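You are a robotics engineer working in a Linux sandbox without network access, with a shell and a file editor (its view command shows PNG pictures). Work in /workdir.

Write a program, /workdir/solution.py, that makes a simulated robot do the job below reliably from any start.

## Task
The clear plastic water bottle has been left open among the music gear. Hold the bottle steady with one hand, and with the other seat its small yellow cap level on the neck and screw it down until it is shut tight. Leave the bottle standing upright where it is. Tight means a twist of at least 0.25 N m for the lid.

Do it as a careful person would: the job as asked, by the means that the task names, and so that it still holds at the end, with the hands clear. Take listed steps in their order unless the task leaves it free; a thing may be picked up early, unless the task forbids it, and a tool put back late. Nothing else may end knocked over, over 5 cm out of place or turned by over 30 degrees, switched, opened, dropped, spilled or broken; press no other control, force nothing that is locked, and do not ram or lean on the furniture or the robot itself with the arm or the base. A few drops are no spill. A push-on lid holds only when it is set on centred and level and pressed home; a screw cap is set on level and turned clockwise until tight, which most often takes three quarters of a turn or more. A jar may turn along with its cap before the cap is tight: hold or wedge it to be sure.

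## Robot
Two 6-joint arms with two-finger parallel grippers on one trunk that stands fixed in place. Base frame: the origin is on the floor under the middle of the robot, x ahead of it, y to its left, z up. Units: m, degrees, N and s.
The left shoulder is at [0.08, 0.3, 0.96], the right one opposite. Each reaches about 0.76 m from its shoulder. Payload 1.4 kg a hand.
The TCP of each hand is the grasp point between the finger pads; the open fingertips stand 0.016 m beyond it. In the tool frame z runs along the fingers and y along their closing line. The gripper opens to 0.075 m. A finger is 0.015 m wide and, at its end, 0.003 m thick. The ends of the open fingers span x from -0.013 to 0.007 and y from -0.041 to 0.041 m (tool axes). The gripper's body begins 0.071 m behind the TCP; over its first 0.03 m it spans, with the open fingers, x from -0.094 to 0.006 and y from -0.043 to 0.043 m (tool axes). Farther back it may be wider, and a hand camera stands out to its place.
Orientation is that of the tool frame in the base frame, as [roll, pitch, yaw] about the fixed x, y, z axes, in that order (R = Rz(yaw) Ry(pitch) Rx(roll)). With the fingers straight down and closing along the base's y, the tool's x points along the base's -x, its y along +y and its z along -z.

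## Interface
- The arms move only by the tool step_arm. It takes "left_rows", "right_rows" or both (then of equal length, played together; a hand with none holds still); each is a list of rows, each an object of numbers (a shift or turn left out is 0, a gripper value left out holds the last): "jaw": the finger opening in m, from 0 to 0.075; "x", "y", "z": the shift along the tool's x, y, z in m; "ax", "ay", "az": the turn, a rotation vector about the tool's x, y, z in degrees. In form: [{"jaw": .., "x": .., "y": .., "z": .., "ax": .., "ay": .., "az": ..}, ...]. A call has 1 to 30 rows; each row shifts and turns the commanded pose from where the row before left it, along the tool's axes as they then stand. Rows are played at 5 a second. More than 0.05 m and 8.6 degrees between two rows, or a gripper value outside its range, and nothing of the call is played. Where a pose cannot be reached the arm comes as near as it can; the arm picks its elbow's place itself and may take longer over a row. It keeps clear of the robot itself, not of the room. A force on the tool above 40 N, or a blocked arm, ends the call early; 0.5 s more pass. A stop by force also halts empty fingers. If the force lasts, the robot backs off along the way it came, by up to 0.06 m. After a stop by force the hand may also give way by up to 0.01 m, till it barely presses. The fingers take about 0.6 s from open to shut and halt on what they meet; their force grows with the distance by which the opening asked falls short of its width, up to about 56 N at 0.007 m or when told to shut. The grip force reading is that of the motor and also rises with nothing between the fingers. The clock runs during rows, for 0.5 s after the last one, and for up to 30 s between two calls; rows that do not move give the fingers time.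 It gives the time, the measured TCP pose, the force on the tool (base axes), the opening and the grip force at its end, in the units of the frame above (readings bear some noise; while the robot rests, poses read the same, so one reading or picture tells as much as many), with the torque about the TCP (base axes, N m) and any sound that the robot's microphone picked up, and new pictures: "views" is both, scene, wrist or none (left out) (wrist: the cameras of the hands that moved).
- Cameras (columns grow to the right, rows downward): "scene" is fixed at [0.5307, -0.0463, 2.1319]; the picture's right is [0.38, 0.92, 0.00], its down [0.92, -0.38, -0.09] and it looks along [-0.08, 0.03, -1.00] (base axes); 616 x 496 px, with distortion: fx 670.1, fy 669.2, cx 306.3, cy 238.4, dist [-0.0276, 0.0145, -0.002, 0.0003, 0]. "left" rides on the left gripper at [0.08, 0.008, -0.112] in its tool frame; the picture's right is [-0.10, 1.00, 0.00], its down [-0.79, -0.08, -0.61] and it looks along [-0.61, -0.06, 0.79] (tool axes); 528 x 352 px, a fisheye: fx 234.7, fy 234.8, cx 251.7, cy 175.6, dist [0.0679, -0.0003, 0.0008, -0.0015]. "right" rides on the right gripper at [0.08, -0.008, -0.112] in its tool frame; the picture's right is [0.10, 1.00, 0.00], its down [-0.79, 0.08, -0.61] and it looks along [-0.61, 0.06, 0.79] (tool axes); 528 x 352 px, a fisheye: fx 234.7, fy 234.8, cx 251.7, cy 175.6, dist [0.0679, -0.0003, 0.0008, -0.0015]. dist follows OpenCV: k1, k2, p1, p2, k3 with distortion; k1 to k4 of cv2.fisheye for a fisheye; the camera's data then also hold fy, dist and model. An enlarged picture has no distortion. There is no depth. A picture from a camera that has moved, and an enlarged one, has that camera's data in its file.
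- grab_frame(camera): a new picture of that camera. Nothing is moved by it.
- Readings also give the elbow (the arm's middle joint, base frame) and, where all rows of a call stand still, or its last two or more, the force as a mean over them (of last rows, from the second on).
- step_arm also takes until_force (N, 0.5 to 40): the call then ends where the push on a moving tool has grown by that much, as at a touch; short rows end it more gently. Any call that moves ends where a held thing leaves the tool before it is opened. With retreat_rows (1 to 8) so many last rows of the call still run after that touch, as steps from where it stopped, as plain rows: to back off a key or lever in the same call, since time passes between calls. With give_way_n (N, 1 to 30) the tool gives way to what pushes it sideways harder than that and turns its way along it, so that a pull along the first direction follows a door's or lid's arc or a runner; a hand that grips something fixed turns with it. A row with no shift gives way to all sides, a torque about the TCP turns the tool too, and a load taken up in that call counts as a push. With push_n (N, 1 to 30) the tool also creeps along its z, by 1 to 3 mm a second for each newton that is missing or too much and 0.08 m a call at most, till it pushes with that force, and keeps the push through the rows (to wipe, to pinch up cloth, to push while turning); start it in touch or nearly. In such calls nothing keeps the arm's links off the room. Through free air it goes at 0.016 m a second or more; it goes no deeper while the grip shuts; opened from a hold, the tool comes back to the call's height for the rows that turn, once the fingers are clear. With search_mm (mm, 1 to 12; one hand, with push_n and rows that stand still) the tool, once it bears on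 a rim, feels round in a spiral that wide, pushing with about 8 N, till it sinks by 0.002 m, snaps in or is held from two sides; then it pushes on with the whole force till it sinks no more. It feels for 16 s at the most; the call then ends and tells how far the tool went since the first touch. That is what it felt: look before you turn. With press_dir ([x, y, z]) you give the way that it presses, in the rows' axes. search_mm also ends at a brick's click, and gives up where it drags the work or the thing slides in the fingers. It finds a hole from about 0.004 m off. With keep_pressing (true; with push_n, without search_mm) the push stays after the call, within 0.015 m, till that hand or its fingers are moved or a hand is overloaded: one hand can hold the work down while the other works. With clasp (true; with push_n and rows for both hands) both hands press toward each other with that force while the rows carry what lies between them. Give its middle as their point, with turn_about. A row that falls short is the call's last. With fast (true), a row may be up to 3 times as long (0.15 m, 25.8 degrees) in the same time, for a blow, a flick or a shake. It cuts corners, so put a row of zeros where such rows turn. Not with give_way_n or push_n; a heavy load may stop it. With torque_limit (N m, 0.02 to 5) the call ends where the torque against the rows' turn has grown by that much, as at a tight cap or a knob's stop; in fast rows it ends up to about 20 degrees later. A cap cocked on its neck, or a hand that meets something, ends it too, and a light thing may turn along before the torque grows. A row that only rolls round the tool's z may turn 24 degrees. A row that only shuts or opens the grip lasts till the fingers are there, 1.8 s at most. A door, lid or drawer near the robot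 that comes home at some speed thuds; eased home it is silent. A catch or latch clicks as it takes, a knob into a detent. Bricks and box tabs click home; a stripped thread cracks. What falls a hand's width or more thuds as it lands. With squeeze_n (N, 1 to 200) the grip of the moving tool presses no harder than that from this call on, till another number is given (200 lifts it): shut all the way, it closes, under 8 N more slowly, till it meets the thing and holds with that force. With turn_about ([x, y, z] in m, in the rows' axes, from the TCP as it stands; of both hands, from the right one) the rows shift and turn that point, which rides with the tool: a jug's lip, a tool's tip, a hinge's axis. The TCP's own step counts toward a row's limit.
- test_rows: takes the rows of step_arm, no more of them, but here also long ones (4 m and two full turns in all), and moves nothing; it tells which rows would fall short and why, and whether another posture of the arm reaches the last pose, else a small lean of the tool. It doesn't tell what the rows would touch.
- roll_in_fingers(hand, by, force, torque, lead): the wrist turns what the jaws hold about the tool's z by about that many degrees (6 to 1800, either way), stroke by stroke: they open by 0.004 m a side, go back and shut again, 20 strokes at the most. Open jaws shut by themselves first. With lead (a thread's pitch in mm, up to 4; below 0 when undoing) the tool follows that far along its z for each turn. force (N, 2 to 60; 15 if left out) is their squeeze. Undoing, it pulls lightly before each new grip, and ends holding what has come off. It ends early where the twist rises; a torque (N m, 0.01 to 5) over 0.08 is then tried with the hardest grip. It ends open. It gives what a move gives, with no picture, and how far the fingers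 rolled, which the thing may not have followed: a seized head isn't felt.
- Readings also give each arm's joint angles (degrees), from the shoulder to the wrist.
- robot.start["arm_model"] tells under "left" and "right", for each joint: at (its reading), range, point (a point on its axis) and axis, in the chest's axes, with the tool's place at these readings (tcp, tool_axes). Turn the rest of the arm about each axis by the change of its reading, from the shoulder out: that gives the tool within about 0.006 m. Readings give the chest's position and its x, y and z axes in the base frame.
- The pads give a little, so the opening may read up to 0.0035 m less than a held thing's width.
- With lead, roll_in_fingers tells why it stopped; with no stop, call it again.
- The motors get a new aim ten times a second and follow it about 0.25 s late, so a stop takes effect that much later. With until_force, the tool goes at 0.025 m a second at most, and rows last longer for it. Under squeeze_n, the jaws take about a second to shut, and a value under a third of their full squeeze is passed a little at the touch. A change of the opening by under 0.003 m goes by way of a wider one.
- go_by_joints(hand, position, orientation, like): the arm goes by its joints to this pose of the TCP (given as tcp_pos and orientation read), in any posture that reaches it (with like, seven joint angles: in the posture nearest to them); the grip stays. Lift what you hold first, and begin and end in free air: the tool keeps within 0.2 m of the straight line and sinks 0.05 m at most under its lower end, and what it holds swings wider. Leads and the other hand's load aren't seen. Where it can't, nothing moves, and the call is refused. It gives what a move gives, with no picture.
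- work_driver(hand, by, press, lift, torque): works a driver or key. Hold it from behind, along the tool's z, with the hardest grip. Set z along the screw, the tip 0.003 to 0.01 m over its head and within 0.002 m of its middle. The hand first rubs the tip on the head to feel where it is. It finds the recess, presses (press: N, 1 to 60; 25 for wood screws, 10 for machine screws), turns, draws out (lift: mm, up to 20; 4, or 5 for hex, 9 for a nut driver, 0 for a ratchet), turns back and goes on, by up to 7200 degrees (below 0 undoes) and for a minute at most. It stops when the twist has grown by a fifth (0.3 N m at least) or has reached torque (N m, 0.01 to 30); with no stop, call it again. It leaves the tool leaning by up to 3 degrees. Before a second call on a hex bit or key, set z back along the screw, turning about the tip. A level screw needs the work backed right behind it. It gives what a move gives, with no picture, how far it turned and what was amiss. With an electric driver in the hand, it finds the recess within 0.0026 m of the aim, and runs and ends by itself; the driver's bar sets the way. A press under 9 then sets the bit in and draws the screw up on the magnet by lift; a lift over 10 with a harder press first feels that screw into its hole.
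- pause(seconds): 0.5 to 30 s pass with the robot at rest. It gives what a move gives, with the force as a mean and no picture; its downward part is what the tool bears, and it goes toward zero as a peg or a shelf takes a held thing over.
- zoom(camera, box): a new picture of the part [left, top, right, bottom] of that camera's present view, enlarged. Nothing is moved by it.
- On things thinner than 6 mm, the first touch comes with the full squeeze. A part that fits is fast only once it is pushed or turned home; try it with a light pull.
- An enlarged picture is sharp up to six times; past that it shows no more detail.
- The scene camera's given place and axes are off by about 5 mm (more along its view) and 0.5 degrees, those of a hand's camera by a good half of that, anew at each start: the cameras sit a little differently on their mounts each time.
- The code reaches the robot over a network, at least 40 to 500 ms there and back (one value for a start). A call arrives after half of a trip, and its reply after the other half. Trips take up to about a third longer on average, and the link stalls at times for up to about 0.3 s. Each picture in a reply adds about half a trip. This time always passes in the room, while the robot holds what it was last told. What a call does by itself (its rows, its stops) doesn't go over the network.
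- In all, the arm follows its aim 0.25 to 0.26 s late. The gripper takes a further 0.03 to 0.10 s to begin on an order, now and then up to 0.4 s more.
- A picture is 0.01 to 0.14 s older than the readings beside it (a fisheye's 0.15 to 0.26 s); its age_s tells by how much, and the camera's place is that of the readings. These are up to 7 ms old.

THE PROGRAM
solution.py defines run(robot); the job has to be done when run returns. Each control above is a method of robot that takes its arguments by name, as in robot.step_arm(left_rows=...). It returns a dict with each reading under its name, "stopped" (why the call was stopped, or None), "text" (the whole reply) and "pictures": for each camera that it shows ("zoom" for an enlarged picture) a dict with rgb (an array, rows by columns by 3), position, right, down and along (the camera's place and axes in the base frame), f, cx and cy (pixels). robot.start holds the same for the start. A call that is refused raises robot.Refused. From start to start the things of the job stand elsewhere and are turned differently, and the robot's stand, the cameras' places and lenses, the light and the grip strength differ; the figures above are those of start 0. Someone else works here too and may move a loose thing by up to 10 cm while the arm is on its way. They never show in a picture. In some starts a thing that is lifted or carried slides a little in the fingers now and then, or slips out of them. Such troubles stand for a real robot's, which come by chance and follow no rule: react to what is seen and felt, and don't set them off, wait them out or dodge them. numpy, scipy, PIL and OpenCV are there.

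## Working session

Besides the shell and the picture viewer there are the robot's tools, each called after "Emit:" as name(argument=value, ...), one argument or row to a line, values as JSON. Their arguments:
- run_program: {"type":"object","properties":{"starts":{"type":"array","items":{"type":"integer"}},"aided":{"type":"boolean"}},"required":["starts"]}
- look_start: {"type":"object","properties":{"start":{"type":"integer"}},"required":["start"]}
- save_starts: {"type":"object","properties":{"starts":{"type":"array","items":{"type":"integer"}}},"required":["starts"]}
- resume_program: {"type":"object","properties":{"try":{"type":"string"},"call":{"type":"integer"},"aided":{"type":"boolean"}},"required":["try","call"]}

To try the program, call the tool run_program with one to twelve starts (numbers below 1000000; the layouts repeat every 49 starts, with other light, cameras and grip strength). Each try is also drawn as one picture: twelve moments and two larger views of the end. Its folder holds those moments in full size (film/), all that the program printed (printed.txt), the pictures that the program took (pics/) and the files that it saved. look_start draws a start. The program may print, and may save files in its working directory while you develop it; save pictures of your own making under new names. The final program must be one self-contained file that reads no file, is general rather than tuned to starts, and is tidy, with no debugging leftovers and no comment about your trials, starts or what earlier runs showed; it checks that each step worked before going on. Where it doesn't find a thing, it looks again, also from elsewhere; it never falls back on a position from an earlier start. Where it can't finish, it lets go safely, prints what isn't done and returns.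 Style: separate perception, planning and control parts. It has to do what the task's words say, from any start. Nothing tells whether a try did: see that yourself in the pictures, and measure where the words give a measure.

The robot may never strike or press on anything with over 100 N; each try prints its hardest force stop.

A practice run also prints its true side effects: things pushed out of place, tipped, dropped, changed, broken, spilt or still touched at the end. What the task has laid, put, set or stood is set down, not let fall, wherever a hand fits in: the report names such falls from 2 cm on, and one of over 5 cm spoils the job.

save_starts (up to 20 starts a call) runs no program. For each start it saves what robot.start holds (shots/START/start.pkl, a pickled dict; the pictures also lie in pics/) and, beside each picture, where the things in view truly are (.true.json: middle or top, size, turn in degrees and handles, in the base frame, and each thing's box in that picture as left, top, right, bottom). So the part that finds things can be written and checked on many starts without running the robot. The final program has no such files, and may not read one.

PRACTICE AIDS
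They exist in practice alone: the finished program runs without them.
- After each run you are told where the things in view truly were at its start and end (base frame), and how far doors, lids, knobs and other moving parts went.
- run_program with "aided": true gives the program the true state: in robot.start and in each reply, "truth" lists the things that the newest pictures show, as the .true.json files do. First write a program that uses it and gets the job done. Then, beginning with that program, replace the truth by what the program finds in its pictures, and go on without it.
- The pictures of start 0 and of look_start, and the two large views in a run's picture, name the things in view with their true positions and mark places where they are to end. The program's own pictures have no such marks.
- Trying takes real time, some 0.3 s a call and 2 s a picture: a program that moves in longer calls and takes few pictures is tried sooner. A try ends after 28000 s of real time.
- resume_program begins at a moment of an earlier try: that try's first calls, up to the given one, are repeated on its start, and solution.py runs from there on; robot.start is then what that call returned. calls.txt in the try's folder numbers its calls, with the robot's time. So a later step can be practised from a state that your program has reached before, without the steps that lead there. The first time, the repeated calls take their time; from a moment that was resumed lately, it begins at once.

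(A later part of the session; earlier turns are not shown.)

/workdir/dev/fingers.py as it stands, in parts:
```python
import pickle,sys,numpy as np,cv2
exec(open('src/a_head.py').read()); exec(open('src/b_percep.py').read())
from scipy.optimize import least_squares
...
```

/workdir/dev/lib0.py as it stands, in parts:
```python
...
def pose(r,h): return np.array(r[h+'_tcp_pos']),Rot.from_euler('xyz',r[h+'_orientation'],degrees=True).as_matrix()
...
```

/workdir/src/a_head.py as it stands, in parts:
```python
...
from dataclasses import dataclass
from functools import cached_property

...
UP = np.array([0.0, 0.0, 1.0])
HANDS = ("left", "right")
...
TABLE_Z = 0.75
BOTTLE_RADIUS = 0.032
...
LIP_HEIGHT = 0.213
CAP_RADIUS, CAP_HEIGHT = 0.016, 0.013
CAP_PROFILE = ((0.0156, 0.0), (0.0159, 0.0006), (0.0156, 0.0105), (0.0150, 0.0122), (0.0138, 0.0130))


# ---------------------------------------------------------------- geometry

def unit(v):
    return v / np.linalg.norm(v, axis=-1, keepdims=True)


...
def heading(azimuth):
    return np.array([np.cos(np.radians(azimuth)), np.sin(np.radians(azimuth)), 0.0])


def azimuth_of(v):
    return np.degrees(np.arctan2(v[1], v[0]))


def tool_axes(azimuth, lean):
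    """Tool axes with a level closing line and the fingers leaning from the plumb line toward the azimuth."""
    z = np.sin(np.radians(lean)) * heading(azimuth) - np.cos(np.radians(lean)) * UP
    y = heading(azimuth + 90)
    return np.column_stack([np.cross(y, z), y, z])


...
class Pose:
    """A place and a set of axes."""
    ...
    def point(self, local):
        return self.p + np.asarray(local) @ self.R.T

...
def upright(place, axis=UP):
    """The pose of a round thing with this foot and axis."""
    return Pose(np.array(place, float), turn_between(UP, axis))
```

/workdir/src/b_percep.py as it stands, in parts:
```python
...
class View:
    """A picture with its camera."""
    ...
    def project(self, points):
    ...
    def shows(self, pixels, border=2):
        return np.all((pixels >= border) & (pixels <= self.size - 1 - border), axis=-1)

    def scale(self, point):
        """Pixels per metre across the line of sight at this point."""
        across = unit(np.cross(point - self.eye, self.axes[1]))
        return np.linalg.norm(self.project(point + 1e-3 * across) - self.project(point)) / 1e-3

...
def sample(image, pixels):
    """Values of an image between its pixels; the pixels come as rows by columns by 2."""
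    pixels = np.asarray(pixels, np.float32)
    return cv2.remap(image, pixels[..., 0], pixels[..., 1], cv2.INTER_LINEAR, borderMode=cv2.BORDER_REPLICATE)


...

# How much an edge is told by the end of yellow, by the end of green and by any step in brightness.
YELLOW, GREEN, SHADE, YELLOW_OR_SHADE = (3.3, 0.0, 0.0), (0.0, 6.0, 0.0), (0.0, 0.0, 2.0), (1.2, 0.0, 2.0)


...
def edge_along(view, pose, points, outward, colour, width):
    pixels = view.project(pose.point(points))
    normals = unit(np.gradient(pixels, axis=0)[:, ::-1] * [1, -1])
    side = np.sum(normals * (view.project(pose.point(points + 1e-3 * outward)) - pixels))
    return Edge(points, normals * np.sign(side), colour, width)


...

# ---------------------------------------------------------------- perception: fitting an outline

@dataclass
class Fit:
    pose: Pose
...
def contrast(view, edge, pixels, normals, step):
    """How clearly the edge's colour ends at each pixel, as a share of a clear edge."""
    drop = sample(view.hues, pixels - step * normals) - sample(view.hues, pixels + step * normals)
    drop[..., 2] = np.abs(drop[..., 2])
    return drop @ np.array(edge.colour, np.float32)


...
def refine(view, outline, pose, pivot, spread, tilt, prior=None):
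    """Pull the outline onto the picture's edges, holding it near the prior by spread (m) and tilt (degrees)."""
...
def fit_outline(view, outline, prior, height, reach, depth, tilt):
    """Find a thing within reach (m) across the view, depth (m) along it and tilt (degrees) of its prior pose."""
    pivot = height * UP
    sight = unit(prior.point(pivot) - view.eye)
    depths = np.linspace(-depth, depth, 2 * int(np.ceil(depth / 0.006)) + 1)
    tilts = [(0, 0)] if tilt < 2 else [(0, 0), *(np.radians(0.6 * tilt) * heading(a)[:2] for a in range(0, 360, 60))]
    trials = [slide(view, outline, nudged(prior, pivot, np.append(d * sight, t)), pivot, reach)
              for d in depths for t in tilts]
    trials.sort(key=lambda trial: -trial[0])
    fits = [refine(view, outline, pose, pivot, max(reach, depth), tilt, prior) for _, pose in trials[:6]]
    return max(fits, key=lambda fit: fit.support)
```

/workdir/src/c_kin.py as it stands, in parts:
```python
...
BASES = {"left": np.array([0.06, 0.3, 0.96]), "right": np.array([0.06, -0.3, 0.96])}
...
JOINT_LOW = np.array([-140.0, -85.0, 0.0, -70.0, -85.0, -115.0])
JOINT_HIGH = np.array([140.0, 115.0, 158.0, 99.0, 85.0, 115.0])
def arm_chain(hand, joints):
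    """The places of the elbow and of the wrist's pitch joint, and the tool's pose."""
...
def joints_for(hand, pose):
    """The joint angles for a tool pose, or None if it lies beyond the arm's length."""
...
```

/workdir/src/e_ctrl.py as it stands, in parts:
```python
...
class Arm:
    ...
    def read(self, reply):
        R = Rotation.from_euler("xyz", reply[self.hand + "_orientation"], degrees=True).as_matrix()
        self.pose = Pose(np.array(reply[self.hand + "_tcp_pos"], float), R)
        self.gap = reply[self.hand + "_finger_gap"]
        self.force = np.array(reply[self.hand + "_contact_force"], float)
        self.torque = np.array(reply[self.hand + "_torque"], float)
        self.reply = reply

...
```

View /workdir/dev/t.png

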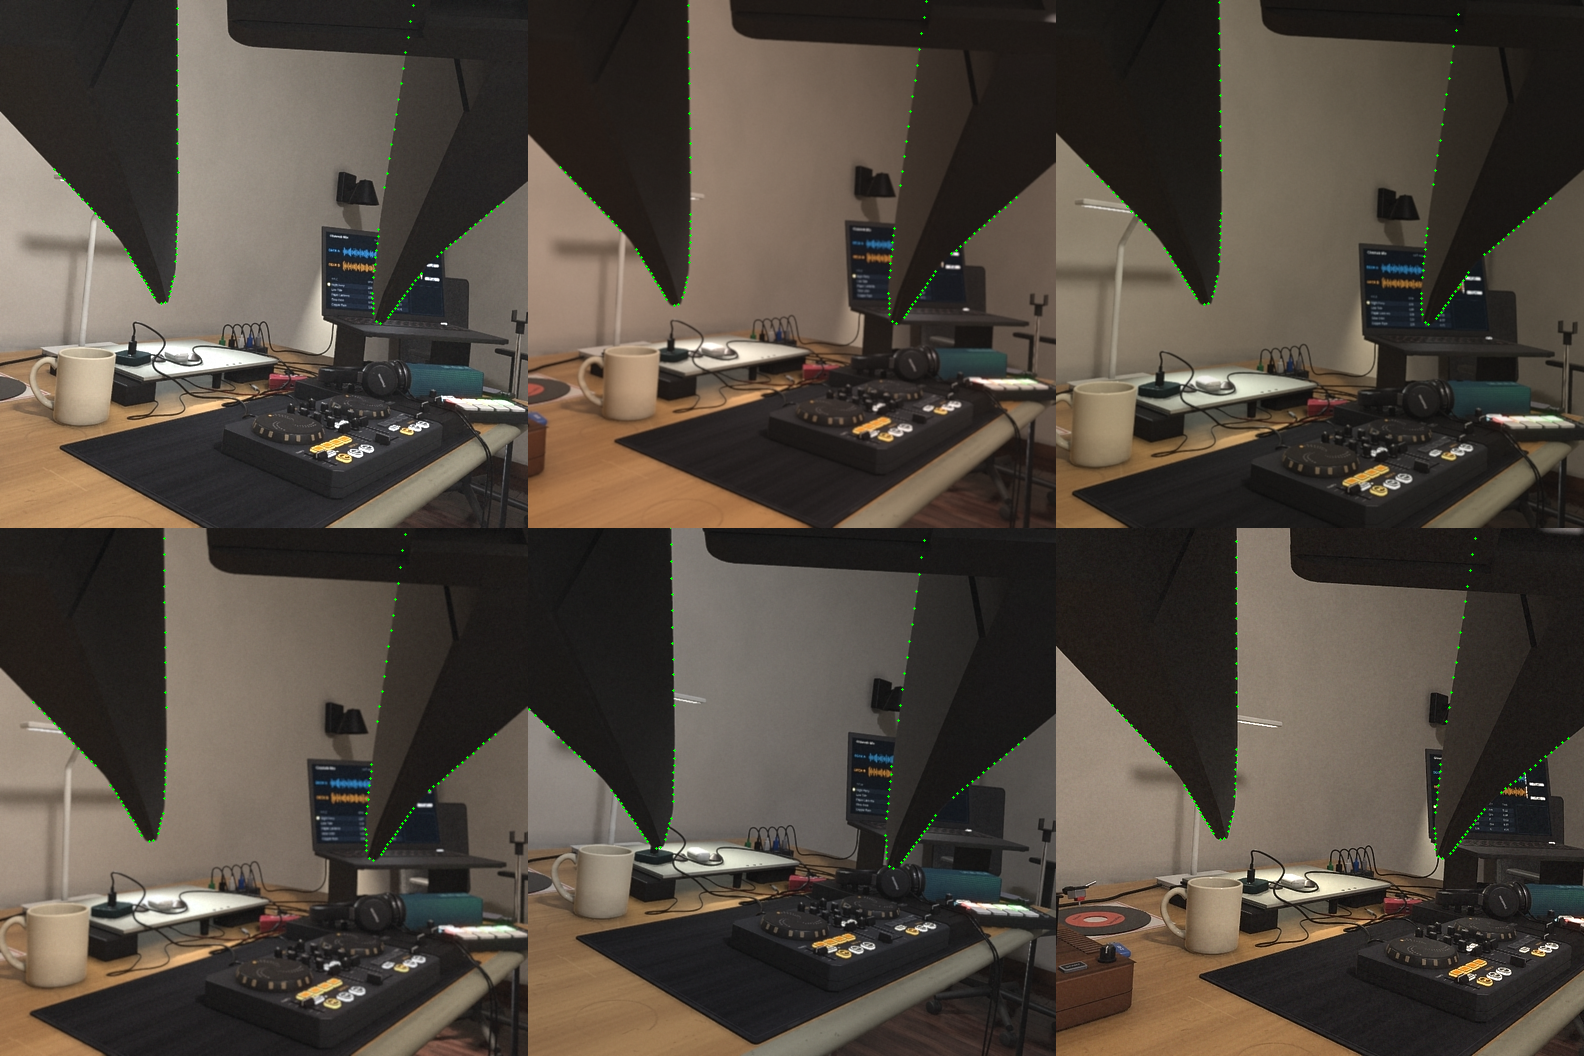

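```bash
cd /workdir && cat > dev/lay.py <<'EOF'
import json,glob,numpy as np,pickle
def layout(s):
    B=C=None
    for f in glob.glob(f'/workdir/shots/{s}/pics/*.true.json'):
        for t in json.load(open(f))['things']:
            if t['name']=='water bottle': B=np.array([*t['centre'][:2],.75])
            if t['name']=='lid': C=np.array([*t['centre'][:2],.75])
    if C is None:
        for f in glob.glob(f'/workdir/shots/{s}/pics/*.true.json'):
            for t in json.load(open(f))['things']:
                if t['name']=='tape recorder': C=np.array([t['centre'][0]+.063,t['centre'][1]-.431,.75])
    return B,C
EOF
cat > src/d_plan.py <<'EOF'


# ---------------------------------------------------------------- planning: poses and room

PINCH_OPENING = 0.052
TIP = np.array([0.006, 0.0, 0.0157])
TIP_OVER_RIM, TIP_PAST_AXIS = 0.0025, 0.0015
HOLD_LEAN, HOLD_HEIGHT, HOLD_RUN_UP = 80.0, 0.098, 0.06
TRAVEL_Z = TABLE_Z + LIP_HEIGHT + 0.065
LEAST_BEND = 24.0
HANDS_APART = 52.0


def other(hand):
    return HANDS[1 - HANDS.index(hand)]


def natural_azimuth(hand, place):
    return azimuth_of(place - BASES[hand])


def pinch_pose(cap, azimuth, lean):
    """The tool's pose for pinching a cap from its closed side, with the fingertips just above its rim."""
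    R = cap.R @ tool_axes(azimuth, lean)
    return Pose(cap.point(TIP_OVER_RIM * UP + TIP_PAST_AXIS * heading(azimuth)) - R @ TIP, R)


def hold_pose(bottle, azimuth, back=0.0):
    """The tool's pose for holding the bottle by its label, or that far behind it."""
    return bottle @ Pose(HOLD_HEIGHT * UP + (0.002 - back) * heading(azimuth), tool_axes(azimuth, HOLD_LEAN))


def hand_balls(opening):
    """Balls that cover the hand: rows of x, y, z and radius in the tool frame."""
    side = opening / 2
    half = [(0.0, side, 0.012, 0.004), (0.0, side, -0.012, 0.008), (0.0, side + 0.008, -0.038, 0.010),
            (-0.04, side + 0.008, -0.038, 0.010)]
    half += [(x, max(side + 0.018, 0.036), z, 0.015) for x in (-0.008, -0.044, -0.08) for z in (-0.065, -0.09)]
    middle = [(-0.044, 0.0, -0.12, 0.035), (-0.044, 0.0, -0.166, 0.04), (-0.1, 0.0, -0.166, 0.035),
              (0.03, 0.0, -0.12, 0.022), (0.082, 0.0, -0.115, 0.028)]
    return np.array(half + middle + [(x, -y, z, r) for x, y, z, r in half])


def bottle_room(hand, pose, foot):
    """The least distance between the bottle and a pinching hand with its forearm."""
    balls = hand_balls(PINCH_OPENING)
    balls[:, :3] = pose.point(balls[:, :3])
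    joints = joints_for(hand, pose)
    if joints is not None:
        elbow, wrist, _ = arm_chain(hand, joints)
        balls = np.vstack([balls, np.column_stack([np.linspace(elbow, wrist, 9), np.full(9, 0.038)])])
    out, up = np.hypot(*(balls[:, :2] - foot[:2]).T), balls[:, 2] - foot[2]
    gaps = [np.hypot(np.maximum(out - radius, 0), np.maximum(up - height, 0))
            for radius, height in ((BOTTLE_RADIUS, 0.16), (0.025, 0.18), (0.017, LIP_HEIGHT))]
    return float(np.min(np.min(gaps, axis=0) - balls[:, 3]))


def ease(hand, pose):
    """How far a pose lies from the arm's limits: 0 at a limit, 1 or more when it is well inside."""
    joints = joints_for(hand, pose)
    if joints is None:
        return -1.0
    to_stops = np.minimum(joints - JOINT_LOW, JOINT_HIGH - joints).min()
    return float(min((joints[2] - LEAST_BEND) / 24, (to_stops - 3) / 12))
EOF
cat > dev/t_plan.py <<'EOF'
import sys; sys.path.insert(0,'dev')
for f in ('a_head','c_kin','d_plan'): exec(open(f'src/{f}.py').read())
from lay import layout
for s in range(49):
    B,C=layout(s); out=[]
    for h in HANDS:
        best=(-9,)
        for lean in (40,45,50,53):
            n=natural_azimuth(h,B); seat=ease(h,pinch_pose(upright(B+.235*UP),n,lean))
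            for d in range(-60,61,5):
                az=natural_azimuth(h,C)+d; P=pinch_pose(upright(C),az,lean)
                e=ease(h,P); r=bottle_room(h,P,B); sc=min(e,r/.035,seat,1)-abs(d)*.001-abs(lean-50)*.005
                if sc>best[0]: best=(sc,lean,d,e,r*1e3,seat)
        o=other(h); hs=[(min(ease(o,hold_pose(upright(B),natural_azimuth(o,B)+d*(1 if o=='right' else -1),b)) for b in (0,.06)),d) for d in range(0,41,10)]
        out.append('%s %5.2f L%d d%3d e%5.2f r%4.0f seat%5.2f hold '%(h[0],*best)+' '.join('%4.1f'%min(x[0],1) for x in hs))
    print('%2d %.3f %6.3f %.3f %6.3f | %s | %s'%(s,*B[:2],*C[:2],*out))
EOF
python dev/t_plan.py
```

```text
 0 0.535 -0.001 0.615 -0.049 | l -0.46 L50 d-35 e 0.09 r -15 seat 1.55 hold  0.7  0.8  1.0  1.0  1.0 | r  0.29 L53 d 55 e 0.36 r  15 seat 1.80 hold  0.7  0.8  1.0  1.0  1.0
 1 0.486  0.093 0.651 -0.014 | l  0.18 L53 d 30 e 0.22 r  10 seat 2.85 hold  0.9  1.0  1.0  1.0  1.0 | r  0.98 L53 d  0 e 1.17 r  80 seat 1.53 hold -0.6 -0.4  0.0  0.8  1.0
 2 0.535 -0.028 0.686  0.021 | l  0.43 L53 d  0 e 0.45 r  29 seat 1.56 hold  0.5  0.6  1.0  1.0  1.0 | r -0.52 L53 d 10 e-0.49 r -12 seat 2.00 hold  0.9  1.0  1.0  1.0  1.0
 3 0.507  0.019 0.686 -0.049 | l -1.00 L50 d  0 e-1.00 r -10 seat 2.04 hold  0.5  0.6  1.0  1.0  1.0 | r  0.74 L53 d  0 e 0.75 r  61 seat 1.97 hold  0.2  0.4  0.7  1.0  1.0
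 4 0.520  0.045 0.580 -0.014 | l -0.35 L53 d 60 e-0.20 r -10 seat 2.27 hold  0.9  1.0  1.0  1.0  1.0 | r  0.50 L53 d 55 e 0.79 r  20 seat 1.60 hold  0.2  0.3  0.7  1.0  1.0
 5 0.589  0.135 0.651  0.057 | l  0.08 L53 d 45 e 0.26 r   5 seat 1.90 hold  1.0  1.0  1.0  1.0  0.7 | r -1.00 L50 d  0 e-0.15 r   8 seat-1.00 hold  0.6  0.7  1.0  1.0  1.0
 6 0.532  0.054 0.686  0.021 | l  0.06 L53 d-20 e 0.09 r   9 seat 2.19 hold  1.0  1.0  1.0  1.0  1.0 | r -0.32 L53 d  0 e-0.31 r  26 seat 1.36 hold  0.3  0.4  0.8  1.0  1.0
 7 0.561 -0.064 0.651 -0.014 | l  0.28 L53 d-25 e 0.46 r  11 seat 0.79 hold  0.6  0.7  1.0  1.0  1.0 | r -0.46 L50 d-30 e 0.35 r -15 seat 1.68 hold  1.0  1.0  1.0  1.0  1.0
 8 0.597  0.065 0.686  0.021 | l -0.61 L53 d 25 e-0.17 r -20 seat 1.42 hold  1.0  1.0  1.0  1.0  1.0 | r -0.33 L53 d  0 e-0.31 r -11 seat-0.11 hold  1.0  1.0  1.0  1.0  1.0
 9 0.508 -0.064 0.651 -0.014 | l  0.85 L53 d -5 e 0.87 r  31 seat 1.56 hold -0.1  0.1  0.5  1.0  1.0 | r  0.32 L53 d 35 e 0.37 r  19 seat 2.50 hold  0.9  1.0  1.0  1.0  1.0
10 0.528  0.023 0.651 -0.014 | l -0.05 L50 d-25 e 0.13 r  -1 seat 1.83 hold  0.8  0.9  1.0  1.0  1.0 | r  0.75 L53 d 25 e 0.80 r  28 seat 1.70 hold  0.5  0.6  0.9  1.0  1.0
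11 0.530  0.030 0.686 -0.049 | l -1.00 L50 d  0 e-1.00 r -28 seat 1.85 hold  0.9  1.0  1.0  1.0  1.0 | r  0.74 L53 d  0 e 0.75 r  49 seat 1.61 hold  0.4  0.6  0.9  1.0  1.0
12 0.476  0.155 0.615  0.021 | l  0.97 L50 d 25 e 1.37 r  41 seat 3.00 hold  1.0  1.0  1.0  1.0  1.0 | r  0.83 L53 d  0 e 1.47 r  95 seat 0.85 hold -1.2 -1.0 -0.4  0.4  1.0
13 0.494  0.064 0.686  0.021 | l  0.23 L53 d-15 e 0.26 r   9 seat 2.63 hold  0.8  0.9  1.0  1.0  1.0 | r -0.32 L53 d  0 e-0.31 r  59 seat 1.73 hold -0.3 -0.1  0.3  1.0  1.0
14 0.454  0.120 0.615  0.021 | l  0.72 L53 d 45 e 0.78 r  30 seat 3.23 hold  0.9  1.0  1.0  1.0  1.0 | r  1.00 L50 d  0 e 1.28 r  77 seat 1.33 hold -1.3 -1.1 -0.5  0.4  1.0
15 0.505  0.030 0.686 -0.049 | l -1.00 L50 d  0 e-1.00 r  -7 seat 2.13 hold  0.6  0.7  1.0  1.0  1.0 | r  0.74 L53 d  0 e 0.75 r  69 seat 1.91 hold  0.1  0.3  0.6  1.0  1.0
16 0.532  0.054 0.686  0.021 | l  0.06 L53 d-20 e 0.09 r   9 seat 2.19 hold  1.0  1.0  1.0  1.0  1.0 | r -0.32 L53 d  0 e-0.31 r  26 seat 1.36 hold  0.3  0.4  0.8  1.0  1.0
17 0.467  0.074 0.686  0.021 | l  0.23 L53 d-15 e 0.26 r  10 seat 2.93 hold  0.6  0.7  1.0  1.0  1.0 | r -0.32 L53 d  0 e-0.31 r  83 seat 1.92 hold -0.7 -0.5 -0.1  0.7  1.0
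18 0.532  0.096 0.651 -0.014 | l  0.45 L53 d 20 e 0.62 r  17 seat 2.41 hold  1.0  1.0  1.0  1.0  1.0 | r  0.84 L53 d  0 e 1.17 r  60 seat 0.86 hold  0.0  0.2  0.6  1.0  1.0
19 0.611  0.055 0.686  0.021 | l -0.77 L53 d 30 e-0.72 r -25 seat 1.12 hold  1.0  1.0  1.0  1.0  1.0 | r -0.47 L53 d  0 e-0.31 r -15 seat-0.45 hold  1.0  1.0  1.0  1.0  1.0
20 0.582 -0.117 0.651 -0.085 | l -1.00 L50 d  0 e-1.00 r -15 seat-1.00 hold  0.6  0.7  1.0  1.0  1.0 | r -0.47 L50 d-40 e 0.66 r -15 seat 1.69 hold  1.0  1.0  1.0  1.0  1.0
21 0.557  0.016 0.615 -0.049 | l -0.45 L50 d 25 e 0.58 r -15 seat 1.39 hold  1.0  1.0  1.0  1.0  1.0 | r  0.45 L53 d 50 e 0.76 r  18 seat 1.37 hold  0.8  1.0  1.0  1.0  1.0
22 0.509  0.014 0.615  0.021 | l  0.34 L53 d-50 e 0.43 r  14 seat 2.19 hold  0.5  0.6  1.0  1.0  1.0 | r  0.15 L53 d 40 e 0.55 r   7 seat 1.99 hold  0.3  0.4  0.8  1.0  1.0
23 0.469 -0.095 0.615 -0.049 | l  0.98 L53 d -5 e 1.18 r  35 seat 1.70 hold -0.8 -0.7 -0.2  0.6  1.0 | r  0.85 L53 d 45 e 1.06 r  32 seat 3.01 hold  0.8  0.9  1.0  1.0  1.0
24 0.590 -0.136 0.651 -0.085 | l -1.00 L50 d  0 e-1.00 r -15 seat-1.00 hold  0.6  0.7  1.0  1.0  1.0 | r -0.45 L50 d-20 e 1.33 r -15 seat 1.67 hold  1.0  1.0  1.0  1.0  0.6
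25 0.532 -0.010 0.651 -0.085 | l -1.00 L50 d -5 e-1.00 r -35 seat 1.52 hold  0.6  0.7  1.0  1.0  1.0 | r  0.98 L50 d 15 e 1.41 r  39 seat 1.68 hold  0.7  0.9  1.0  1.0  1.0
26 0.548 -0.040 0.686  0.021 | l  0.43 L53 d  0 e 0.45 r  26 seat 1.27 hold  0.6  0.7  1.0  1.0  1.0 | r -0.75 L53 d 10 e-0.49 r -25 seat 1.92 hold  1.0  1.0  1.0  1.0  1.0
27 0.584  0.044 0.651 -0.014 | l -0.45 L50 d 25 e 0.13 r -15 seat 1.20 hold  1.0  1.0  1.0  1.0  1.0 | r  0.09 L53 d 35 e 0.37 r   5 seat 0.61 hold  1.0  1.0  1.0  1.0  1.0
28 0.548 -0.001 0.651 -0.014 | l -0.19 L53 d-35 e-0.12 r  -5 seat 1.62 hold  0.8  1.0  1.0  1.0  1.0 | r  0.11 L53 d 35 e 0.37 r   6 seat 1.64 hold  0.9  1.0  1.0  1.0  1.0
29 0.429 -0.043 0.615 -0.049 | l  0.98 L53 d -5 e 1.18 r  42 seat 2.53 hold -1.0 -0.8 -0.3  0.5  1.0 | r  0.99 L50 d 10 e 1.81 r  40 seat 2.91 hold -0.1  0.0  0.4  1.0  1.0
30 0.473  0.083 0.686  0.021 | l  0.06 L53 d-20 e 0.09 r   6 seat 2.92 hold  0.7  0.8  1.0  1.0  1.0 | r -0.32 L53 d  0 e-0.31 r  88 seat 1.77 hold -0.7 -0.5 -0.1  0.7  1.0
31 0.506  0.113 0.651 -0.014 | l  0.59 L53 d 20 e 0.62 r  22 seat 2.75 hold  1.0  1.0  1.0  1.0  1.0 | r  0.98 L53 d  0 e 1.17 r  86 seat 1.03 hold -0.4 -0.3  0.2  0.9  1.0
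32 0.590  0.129 0.686  0.021 | l  0.25 L53 d 10 e 0.37 r  10 seat 1.86 hold  1.0  1.0  1.0  1.0  0.8 | r -1.00 L50 d  0 e-1.00 r  49 seat-1.00 hold  0.6  0.8  1.0  1.0  1.0
33 0.581  0.018 0.651  0.057 | l -0.23 L53 d-45 e 0.26 r  -6 seat 1.31 hold  1.0  1.0  1.0  1.0  1.0 | r -0.90 L53 d 25 e-0.51 r -30 seat 0.98 hold  1.0  1.0  1.0  1.0  1.0
34 0.479  0.049 0.686  0.021 | l  0.34 L53 d-10 e 0.37 r  19 seat 2.69 hold  0.5  0.6  0.9  1.0  1.0 | r -0.32 L53 d  0 e-0.31 r  57 seat 2.02 hold -0.3 -0.2  0.2  0.9  1.0
35 0.594  0.059 0.651 -0.014 | l -0.37 L53 d 35 e-0.12 r -11 seat 1.43 hold  1.0  1.0  1.0  1.0  1.0 | r  0.09 L53 d 20 e 0.94 r   6 seat 0.12 hold  1.0  1.0  1.0  1.0  1.0
36 0.562 -0.033 0.651  0.057 | l  0.96 L53 d-20 e 1.32 r  36 seat 1.13 hold  0.8  0.9  1.0  1.0  1.0 | r -0.22 L53 d-20 e-0.14 r  -6 seat 1.70 hold  1.0  1.0  1.0  1.0  1.0
37 0.579 -0.112 0.651 -0.014 | l -1.00 L50 d  0 e 0.62 r  30 seat-1.00 hold  0.6  0.7  1.0  1.0  1.0 | r  0.32 L53 d-35 e 0.37 r  17 seat 1.93 hold  1.0  1.0  1.0  1.0  1.0
38 0.503  0.026 0.615  0.021 | l  0.37 L53 d-50 e 0.43 r  17 seat 2.33 hold  0.5  0.7  1.0  1.0  1.0 | r  0.40 L53 d 40 e 0.55 r  16 seat 1.96 hold  0.1  0.3  0.6  1.0  1.0
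39 0.561  0.109 0.686  0.021 | l  0.06 L53 d 20 e 0.09 r   7 seat 2.14 hold  1.0  1.0  1.0  1.0  1.0 | r -0.32 L53 d  0 e-0.31 r  44 seat-0.00 hold  0.4  0.5  0.8  1.0  1.0
40 0.497 -0.046 0.615 -0.049 | l  0.35 L53 d-35 e 0.40 r  17 seat 1.86 hold -0.1  0.0  0.4  1.0  1.0 | r  0.61 L53 d 50 e 0.76 r  23 seat 2.51 hold  0.6  0.8  1.0  1.0  1.0
41 0.545  0.107 0.686  0.021 | l -0.08 L53 d 20 e 0.09 r  -1 seat 2.32 hold  1.0  1.0  1.0  1.0  1.0 | r -0.32 L53 d  0 e-0.31 r  51 seat 0.44 hold  0.2  0.3  0.7  1.0  1.0
42 0.431  0.040 0.615  0.021 | l  0.98 L50 d-20 e 1.47 r  42 seat 2.88 hold -0.1  0.0  0.4  1.0  1.0 | r  1.00 L50 d  0 e 1.28 r  45 seat 2.34 hold -0.9 -0.8 -0.3  0.6  1.0
43 0.528 -0.064 0.651 -0.014 | l  0.71 L53 d-15 e 0.74 r  29 seat 1.31 hold  0.2  0.3  0.7  1.0  1.0 | r  0.02 L50 d 30 e 0.35 r   2 seat 2.09 hold  1.0  1.0  1.0  1.0  1.0
44 0.459 -0.004 0.651 -0.085 | l -0.51 L53 d -5 e-0.49 r -10 seat 2.55 hold -0.2 -0.1  0.3  1.0  1.0 | r  1.00 L50 d  0 e 1.51 r  77 seat 2.42 hold -0.1 -0.0  0.4  1.0  1.0
45 0.506  0.126 0.615  0.021 | l  0.94 L53 d 40 e 1.04 r  37 seat 2.80 hold  1.0  1.0  1.0  1.0  1.0 | r  0.83 L53 d  0 e 1.47 r  55 seat 0.84 hold -0.5 -0.3  0.1  0.8  1.0
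46 0.526  0.102 0.651 -0.014 | l  0.51 L53 d 20 e 0.62 r  19 seat 2.50 hold  1.0  1.0  1.0  1.0  1.0 | r  0.86 L53 d  0 e 1.17 r  68 seat 0.87 hold -0.1  0.1  0.5  1.0  1.0
47 0.424 -0.057 0.580 -0.014 | l  1.00 L50 d  0 e 1.88 r  37 seat 2.26 hold -1.2 -1.0 -0.5  0.4  1.0 | r  0.96 L50 d 35 e 1.61 r  36 seat 3.02 hold -0.0  0.1  0.5  1.0  1.0
48 0.563  0.037 0.686 -0.049 | l -1.00 L50 d  0 e-1.00 r -28 seat 1.47 hold  1.0  1.0  1.0  1.0  1.0 | r  0.74 L53 d  0 e 0.75 r  35 seat 1.07 hold  0.8  0.9  1.0  1.0  1.0
```

```bash
cd /workdir && python - <<'EOF'
import re
p='src/b_percep.py'; s=open(p).read()
s=s.replace('''# How much an edge is told by the end of yellow, by the end of green and by any step in brightness.
YELLOW, GREEN, SHADE, YELLOW_OR_SHADE = (3.3, 0.0, 0.0), (0.0, 6.0, 0.0), (0.0, 0.0, 2.0), (1.2, 0.0, 2.0)
''','''# How much an edge is told by the end of yellow, of green, of brightness, and by a step in brightness either way.
YELLOW, GREEN, DARK = (3.3, 0.0, 0.0, 0.0), (0.0, 6.0, 0.0, 0.0), (0.0, 0.0, -2.0, 0.0)
SHADE, YELLOW_OR_SHADE = (0.0, 0.0, 0.0, 2.0), (1.2, 0.0, 0.0, 2.0)
''')
s=s.replace('''    drop[..., 2] = np.abs(drop[..., 2])
    return drop @ np.array(edge.colour, np.float32)
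''','''    return drop @ np.array(edge.colour[:3], np.float32) + edge.colour[3] * np.abs(drop[..., 2])
''')
s=s.replace('''

# ---------------------------------------------------------------- perception: fitting an outline
''','''

def finger_outline(view, pose, gap):
    """The two dark fingers as the hand's own camera sees them."""
    edges = []
    for side in (1, -1):
        corners = (FINGER_CORNERS + [0.0, gap / 2, 0.0]) * [1, side, 1]
        for a, b, count in zip(corners, corners[1:], (15, 18, 3, 6, 9, 12)):
            line = np.linspace(a, b, count + 2)[1:-1]
            edges.append(edge_along(view, pose, line, unit(line.mean(axis=0) - corners[1:6].mean(axis=0)), DARK, 0.0012))
    return edges


# ---------------------------------------------------------------- perception: fitting an outline
''')
s=s.replace('''    depths = np.linspace(-depth, depth, 2 * int(np.ceil(depth / 0.006)) + 1)
''','''    stride = 0.04 * np.linalg.norm(prior.point(pivot) - view.eye)
    depths = np.linspace(-depth, depth, 2 * int(np.ceil(depth / stride)) + 1)
''')
s=s.replace("refine(view, outline, pose, pivot, max(reach, depth), tilt, prior)","refine(view, outline, pose, pivot, max(reach, depth), tilt, prior)")
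s+='''

# ---------------------------------------------------------------- perception: searching a wide picture

def yellow_spots(view, height, count):
    """The places at this height over the desk where the view shows small yellow things, the clearest first."""
    pitch = 0.002
    x, y = np.meshgrid(np.arange(*SEARCH_X, pitch), np.arange(*SEARCH_Y, pitch), indexing="ij")
    places = np.stack([x, y, np.full_like(x, TABLE_Z + height)], -1)
    pixels = view.project(places)
    yellow = sample(view.hues, pixels)[..., 0] * view.shows(pixels)
    stands_out = cv2.morphologyEx(yellow, cv2.MORPH_TOPHAT, cv2.getStructuringElement(cv2.MORPH_ELLIPSE, (25, 25)))
    score = ndimage.gaussian_filter(np.clip(stands_out - 0.12, 0, 1), 0.011 / pitch)
    peaks = (score == ndimage.maximum_filter(score, 15)) & (score > 0.006)
    return places[peaks][np.argsort(-score[peaks])[:count]]


def at_height(view, point, z, across, along):
    """Move a seen point to its known height, by the shares that errors across and along the sight may have in it."""
    sight = unit(point - view.eye)
    way = across ** 2 * UP + (along ** 2 - across ** 2) * sight[2] * sight
    return point + way * (z - point[2]) / way[2]
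'''
open(p,'w').write(s)
p='src/a_head.py'; s=open(p).read()
s=s.replace('''(0.0138, 0.0130))
''','''(0.0138, 0.0130))
SEARCH_X, SEARCH_Y = (0.25, 0.85), (-0.35, 0.35)
# A finger's outline from its back round the tip to its pad: tool x, y beyond the pad's face, and z.
FINGER_CORNERS = np.array([[6.8, 17.6, -37.7], [6.2, 7.5, -12.3], [6.0, 2.65, 15.8], [4.9, 0.2, 15.6],
                           [-5.0, 0.0, 15.2], [-17.6, 0.0, 1.0], [-48.0, 2.1, -32.7]]) / 1000
''').replace("from functools import cached_property","from functools import cached_property, partial")
open(p,'w').write(s)
EOF
cat > dev/t_search.py <<'EOF'
import sys,pickle,time; sys.path.insert(0,'dev')
for f in ('a_head','b_percep'): exec(open(f'src/{f}.py').read())
from lay import layout
np.set_printoptions(precision=1,suppress=True,linewidth=200)
for s in (1,3,12,14,16,24):
    o=[]
    for t,r in pickle.load(open(f'runs/014_start{s}/log.pkl','rb'))[1:]:
        p,R,g=r['tool']; f=fit_outline(View(r['pictures']['zoom']),partial(finger_outline,gap=g),Pose(p,R),0,.011,.009,.3)
        o.append('%s %.2f %s'%(t,f.support,R.T@(f.pose.p-p)*1e3))
    print(s,' '.join(o))
for s in range(60):
    B,C=layout(s); st=pickle.load(open(f'shots/{s}/start.pkl','rb')); v=View(st['pictures']['scene']); o=[]
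    for P,h in ((B,.2),(C,.0065)):
        c=yellow_spots(v,h,12); d=np.hypot(*(c-P)[:,:2].T)
        o.append('n%2d rank %d err %3.0f'%(len(c),d.argmin(),d.min()*1e3) if len(c) else 'none')
    print(s,'f%.0f'%v.focal[0],*o,end=' | ' if s%3<2 else '\n')
EOF
time python dev/t_search.py
```

```text
1 right75 0.80 [-3.2 -2.4  1.7] right55 0.83 [-3.2 -2.4  1.8] right30 0.80 [-3.1 -2.4  1.8] left75 0.90 [ 3.6  0.8 -0.7] left55 0.98 [ 3.6  0.7 -0.5] left30 0.99 [ 3.8  0.8 -0.6]
3 right75 0.80 [-2.3  1.5 -0.5] right55 0.82 [-2.2  1.5 -0.7] right30 0.90 [-2.5  1.4 -0.2] left75 0.90 [ 2.1 -2.3 -2.1] left55 1.00 [ 2.3 -2.2 -2.4] left30 1.00 [ 2.  -2.1 -1.8]
12 right75 0.79 [-0.7  0.4 -1.2] right55 0.86 [-0.9  0.4 -0.9] right30 0.84 [-0.5  0.4 -1.5] left75 0.93 [-2.5  1.6 -0.5] left55 1.00 [-2.8  1.8 -0. ] left30 1.00 [-2.7  2.  -0.8]
14 right75 0.79 [-0.7 -0.3 -2.6] right55 0.88 [-0.7 -0.3 -2.5] right30 0.78 [-0.8 -0.3 -2.3] left75 0.94 [-2.8 -3.2  4.4] left55 0.99 [-2.8 -3.4  4.2] left30 0.98 [-2.6 -3.4  4. ]
16 right75 0.71 [ 6.3  3.  -5.9] right55 0.81 [ 6.5  2.8 -6.2] right30 0.91 [ 6.5  2.9 -6.2] left75 0.92 [ 2.5 -1.8  1.8] left55 0.99 [ 2.7 -1.5  1.9] left30 0.98 [ 2.5 -1.9  1.8]
24 right75 0.73 [-1.  -3.2  1.7] right55 0.78 [-1.1 -3.3  1.9] right30 0.93 [-1.  -3.3  1.4] left75 0.93 [-3.7  0.1 -1. ] left55 1.00 [-4.   0.2 -1. ] left30 1.00 [-3.7  0.5 -1.9]
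0 f670 n12 rank 9 err  17 n 9 rank 0 err  16 | 1 f670 n12 rank 6 err   6 n11 rank 0 err   2 | 2 f670 n12 rank 6 err   8 n11 rank 0 err   6
3 f260 n10 rank 6 err  17 n 5 rank 0 err  11 | 4 f670 n12 rank 5 err  12 n12 rank 0 err   3 | 5 f259 n11 rank 4 err  14 n 5 rank 0 err   5
6 f274 n12 rank 0 err  32 n12 rank 0 err  11 | 7 f670 n10 rank 6 err  10 n 9 rank 0 err  19 | 8 f670 n12 rank 0 err  31 n 5 rank 0 err  12
9 f670 n12 rank 5 err  12 n 6 rank 0 err   9 | 10 f670 n10 rank 0 err  42 n 7 rank 0 err   6 | 11 f670 n 8 rank 3 err   6 n 7 rank 0 err   5
12 f290 n11 rank 6 err  15 n 4 rank 0 err  10 | 13 f670 n12 rank 2 err  16 n12 rank 0 err  12 | 14 f670 n 5 rank 2 err  13 n 5 rank 0 err   6
15 f670 n 9 rank 5 err   7 n 6 rank 0 err  25 | 16 f670 n12 rank 4 err  16 n12 rank 0 err   8 | 17 f670 n10 rank 4 err  12 n 8 rank 0 err  17
18 f670 n12 rank 4 err   4 n 8 rank 0 err   5 | 19 f670 n11 rank 6 err  11 n 4 rank 0 err   6 | 20 f670 n 9 rank 7 err   1 n 8 rank 1 err   7
21 f243 n12 rank 0 err 112 n10 rank 0 err  10 | 22 f670 n 8 rank 5 err   8 n 7 rank 0 err   7 | 23 f670 n10 rank 5 err   9 n 5 rank 0 err  13
24 f670 n11 rank 4 err  10 n 6 rank 0 err   9 | 25 f262 n12 rank 10 err  11 n 5 rank 0 err   8 | 26 f670 n12 rank 5 err  10 n 6 rank 0 err   4
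27 f305 n12 rank 5 err   9 n11 rank 0 err  21 | 28 f670 n12 rank 7 err   5 n12 rank 0 err   7 | 29 f665 n 7 rank 3 err   9 n 6 rank 0 err   3
30 f308 n11 rank 8 err  17 n 4 rank 0 err  16 | 31 f670 n 6 rank 2 err  16 n 6 rank 0 err   9 | 32 f670 n 9 rank 4 err  14 n 6 rank 0 err  11
33 f303 n12 rank 7 err   9 n 7 rank 0 err  11 | 34 f670 n 7 rank 5 err  10 n 6 rank 0 err   9 | 35 f670 n10 rank 3 err  11 n 8 rank 0 err   9
36 f296 n12 rank 7 err  22 n 5 rank 0 err  13 | 37 f670 n 8 rank 3 err   9 n 5 rank 0 err   7 | 38 f670 n10 rank 7 err  11 n 8 rank 0 err   5
39 f670 n 8 rank 3 err  13 n 6 rank 0 err   6 | 40 f670 n12 rank 5 err  16 n 5 rank 0 err   5 | 41 f670 n 7 rank 2 err  14 n 6 rank 0 err   6
42 f670 n 8 rank 1 err  12 n 5 rank 2 err  93 | 43 f670 n 9 rank 6 err  16 n10 rank 0 err  11 | 44 f670 n 9 rank 5 err   6 n 6 rank 0 err   9
45 f267 n12 rank 5 err  17 n 9 rank 0 err   7 | 46 f315 n12 rank 4 err  18 n 4 rank 0 err   7 | 47 f670 n10 rank 6 err   9 n 7 rank 0 err   4
48 f670 n12 rank 7 err  13 n12 rank 0 err  13 | 49 f670 n 9 rank 7 err  17 n 6 rank 0 err  15 | 50 f670 n11 rank 5 err   8 n 9 rank 0 err  10
51 f670 n 9 rank 5 err   5 n 6 rank 0 err   5 | 52 f326 n12 rank 7 err  10 n 5 rank 0 err   4 | 53 f670 n12 rank 5 err   4 n11 rank 0 err   8
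54 f248 n11 rank 3 err  21 n 4 rank 0 err   9 | 55 f272 n10 rank 0 err  37 n 3 rank 0 err   6 | 56 f670 n 9 rank 6 err   3 n 6 rank 0 err   3
57 f670 n11 rank 5 err   9 n 6 rank 0 err   7 | 58 f670 n12 rank 9 err  13 n11 rank 0 err   7 | 59 f286 n12 rank 1 err  35 n 7 rank 0 err  17
real	0m13.376s
user	0m9.855s
sys	0m0.882s
```

```bash
cd /workdir && cat > /tmp/m.py <<'EOF'
import sys,pickle,time; sys.path.insert(0,'dev')
for f in ('a_head','b_percep'): exec(open(f'src/{f}.py').read())
from lay import layout
ims=[]
for s in (21,10,6,8,55,59,25,0,42,20):
    B,C=layout(s); st=pickle.load(open(f'shots/{s}/start.pkl','rb')); v=View(st['pictures']['scene'])
    im=st['pictures']['scene']['rgb'][...,::-1].copy()
    u=v.project(np.array([.6,0,.85])).astype(int); h=int(v.scale(np.array([.6,0,.85]))*.33)
    M=np.array([[160/h,0,160-u[0]*160/h],[0,160/h,160-u[1]*160/h]]); im=cv2.warpAffine(im,M,(320,320),flags=cv2.INTER_CUBIC)
    for i,c in enumerate(yellow_spots(v,.2,12)):
        q=(M@np.r_[v.project(c),1]).astype(int); cv2.putText(im,str(i),(q[0]+8,q[1]),0,.4,(255,0,255),1)
    cv2.putText(im,str(s),(3,15),0,.6,(0,255,0),2); ims.append(im)
cv2.imwrite('dev/t.png',np.vstack([np.hstack(ims[:5]),np.hstack(ims[5:])]))
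EOF
python /tmp/m.py
```

```text
(no output)
```

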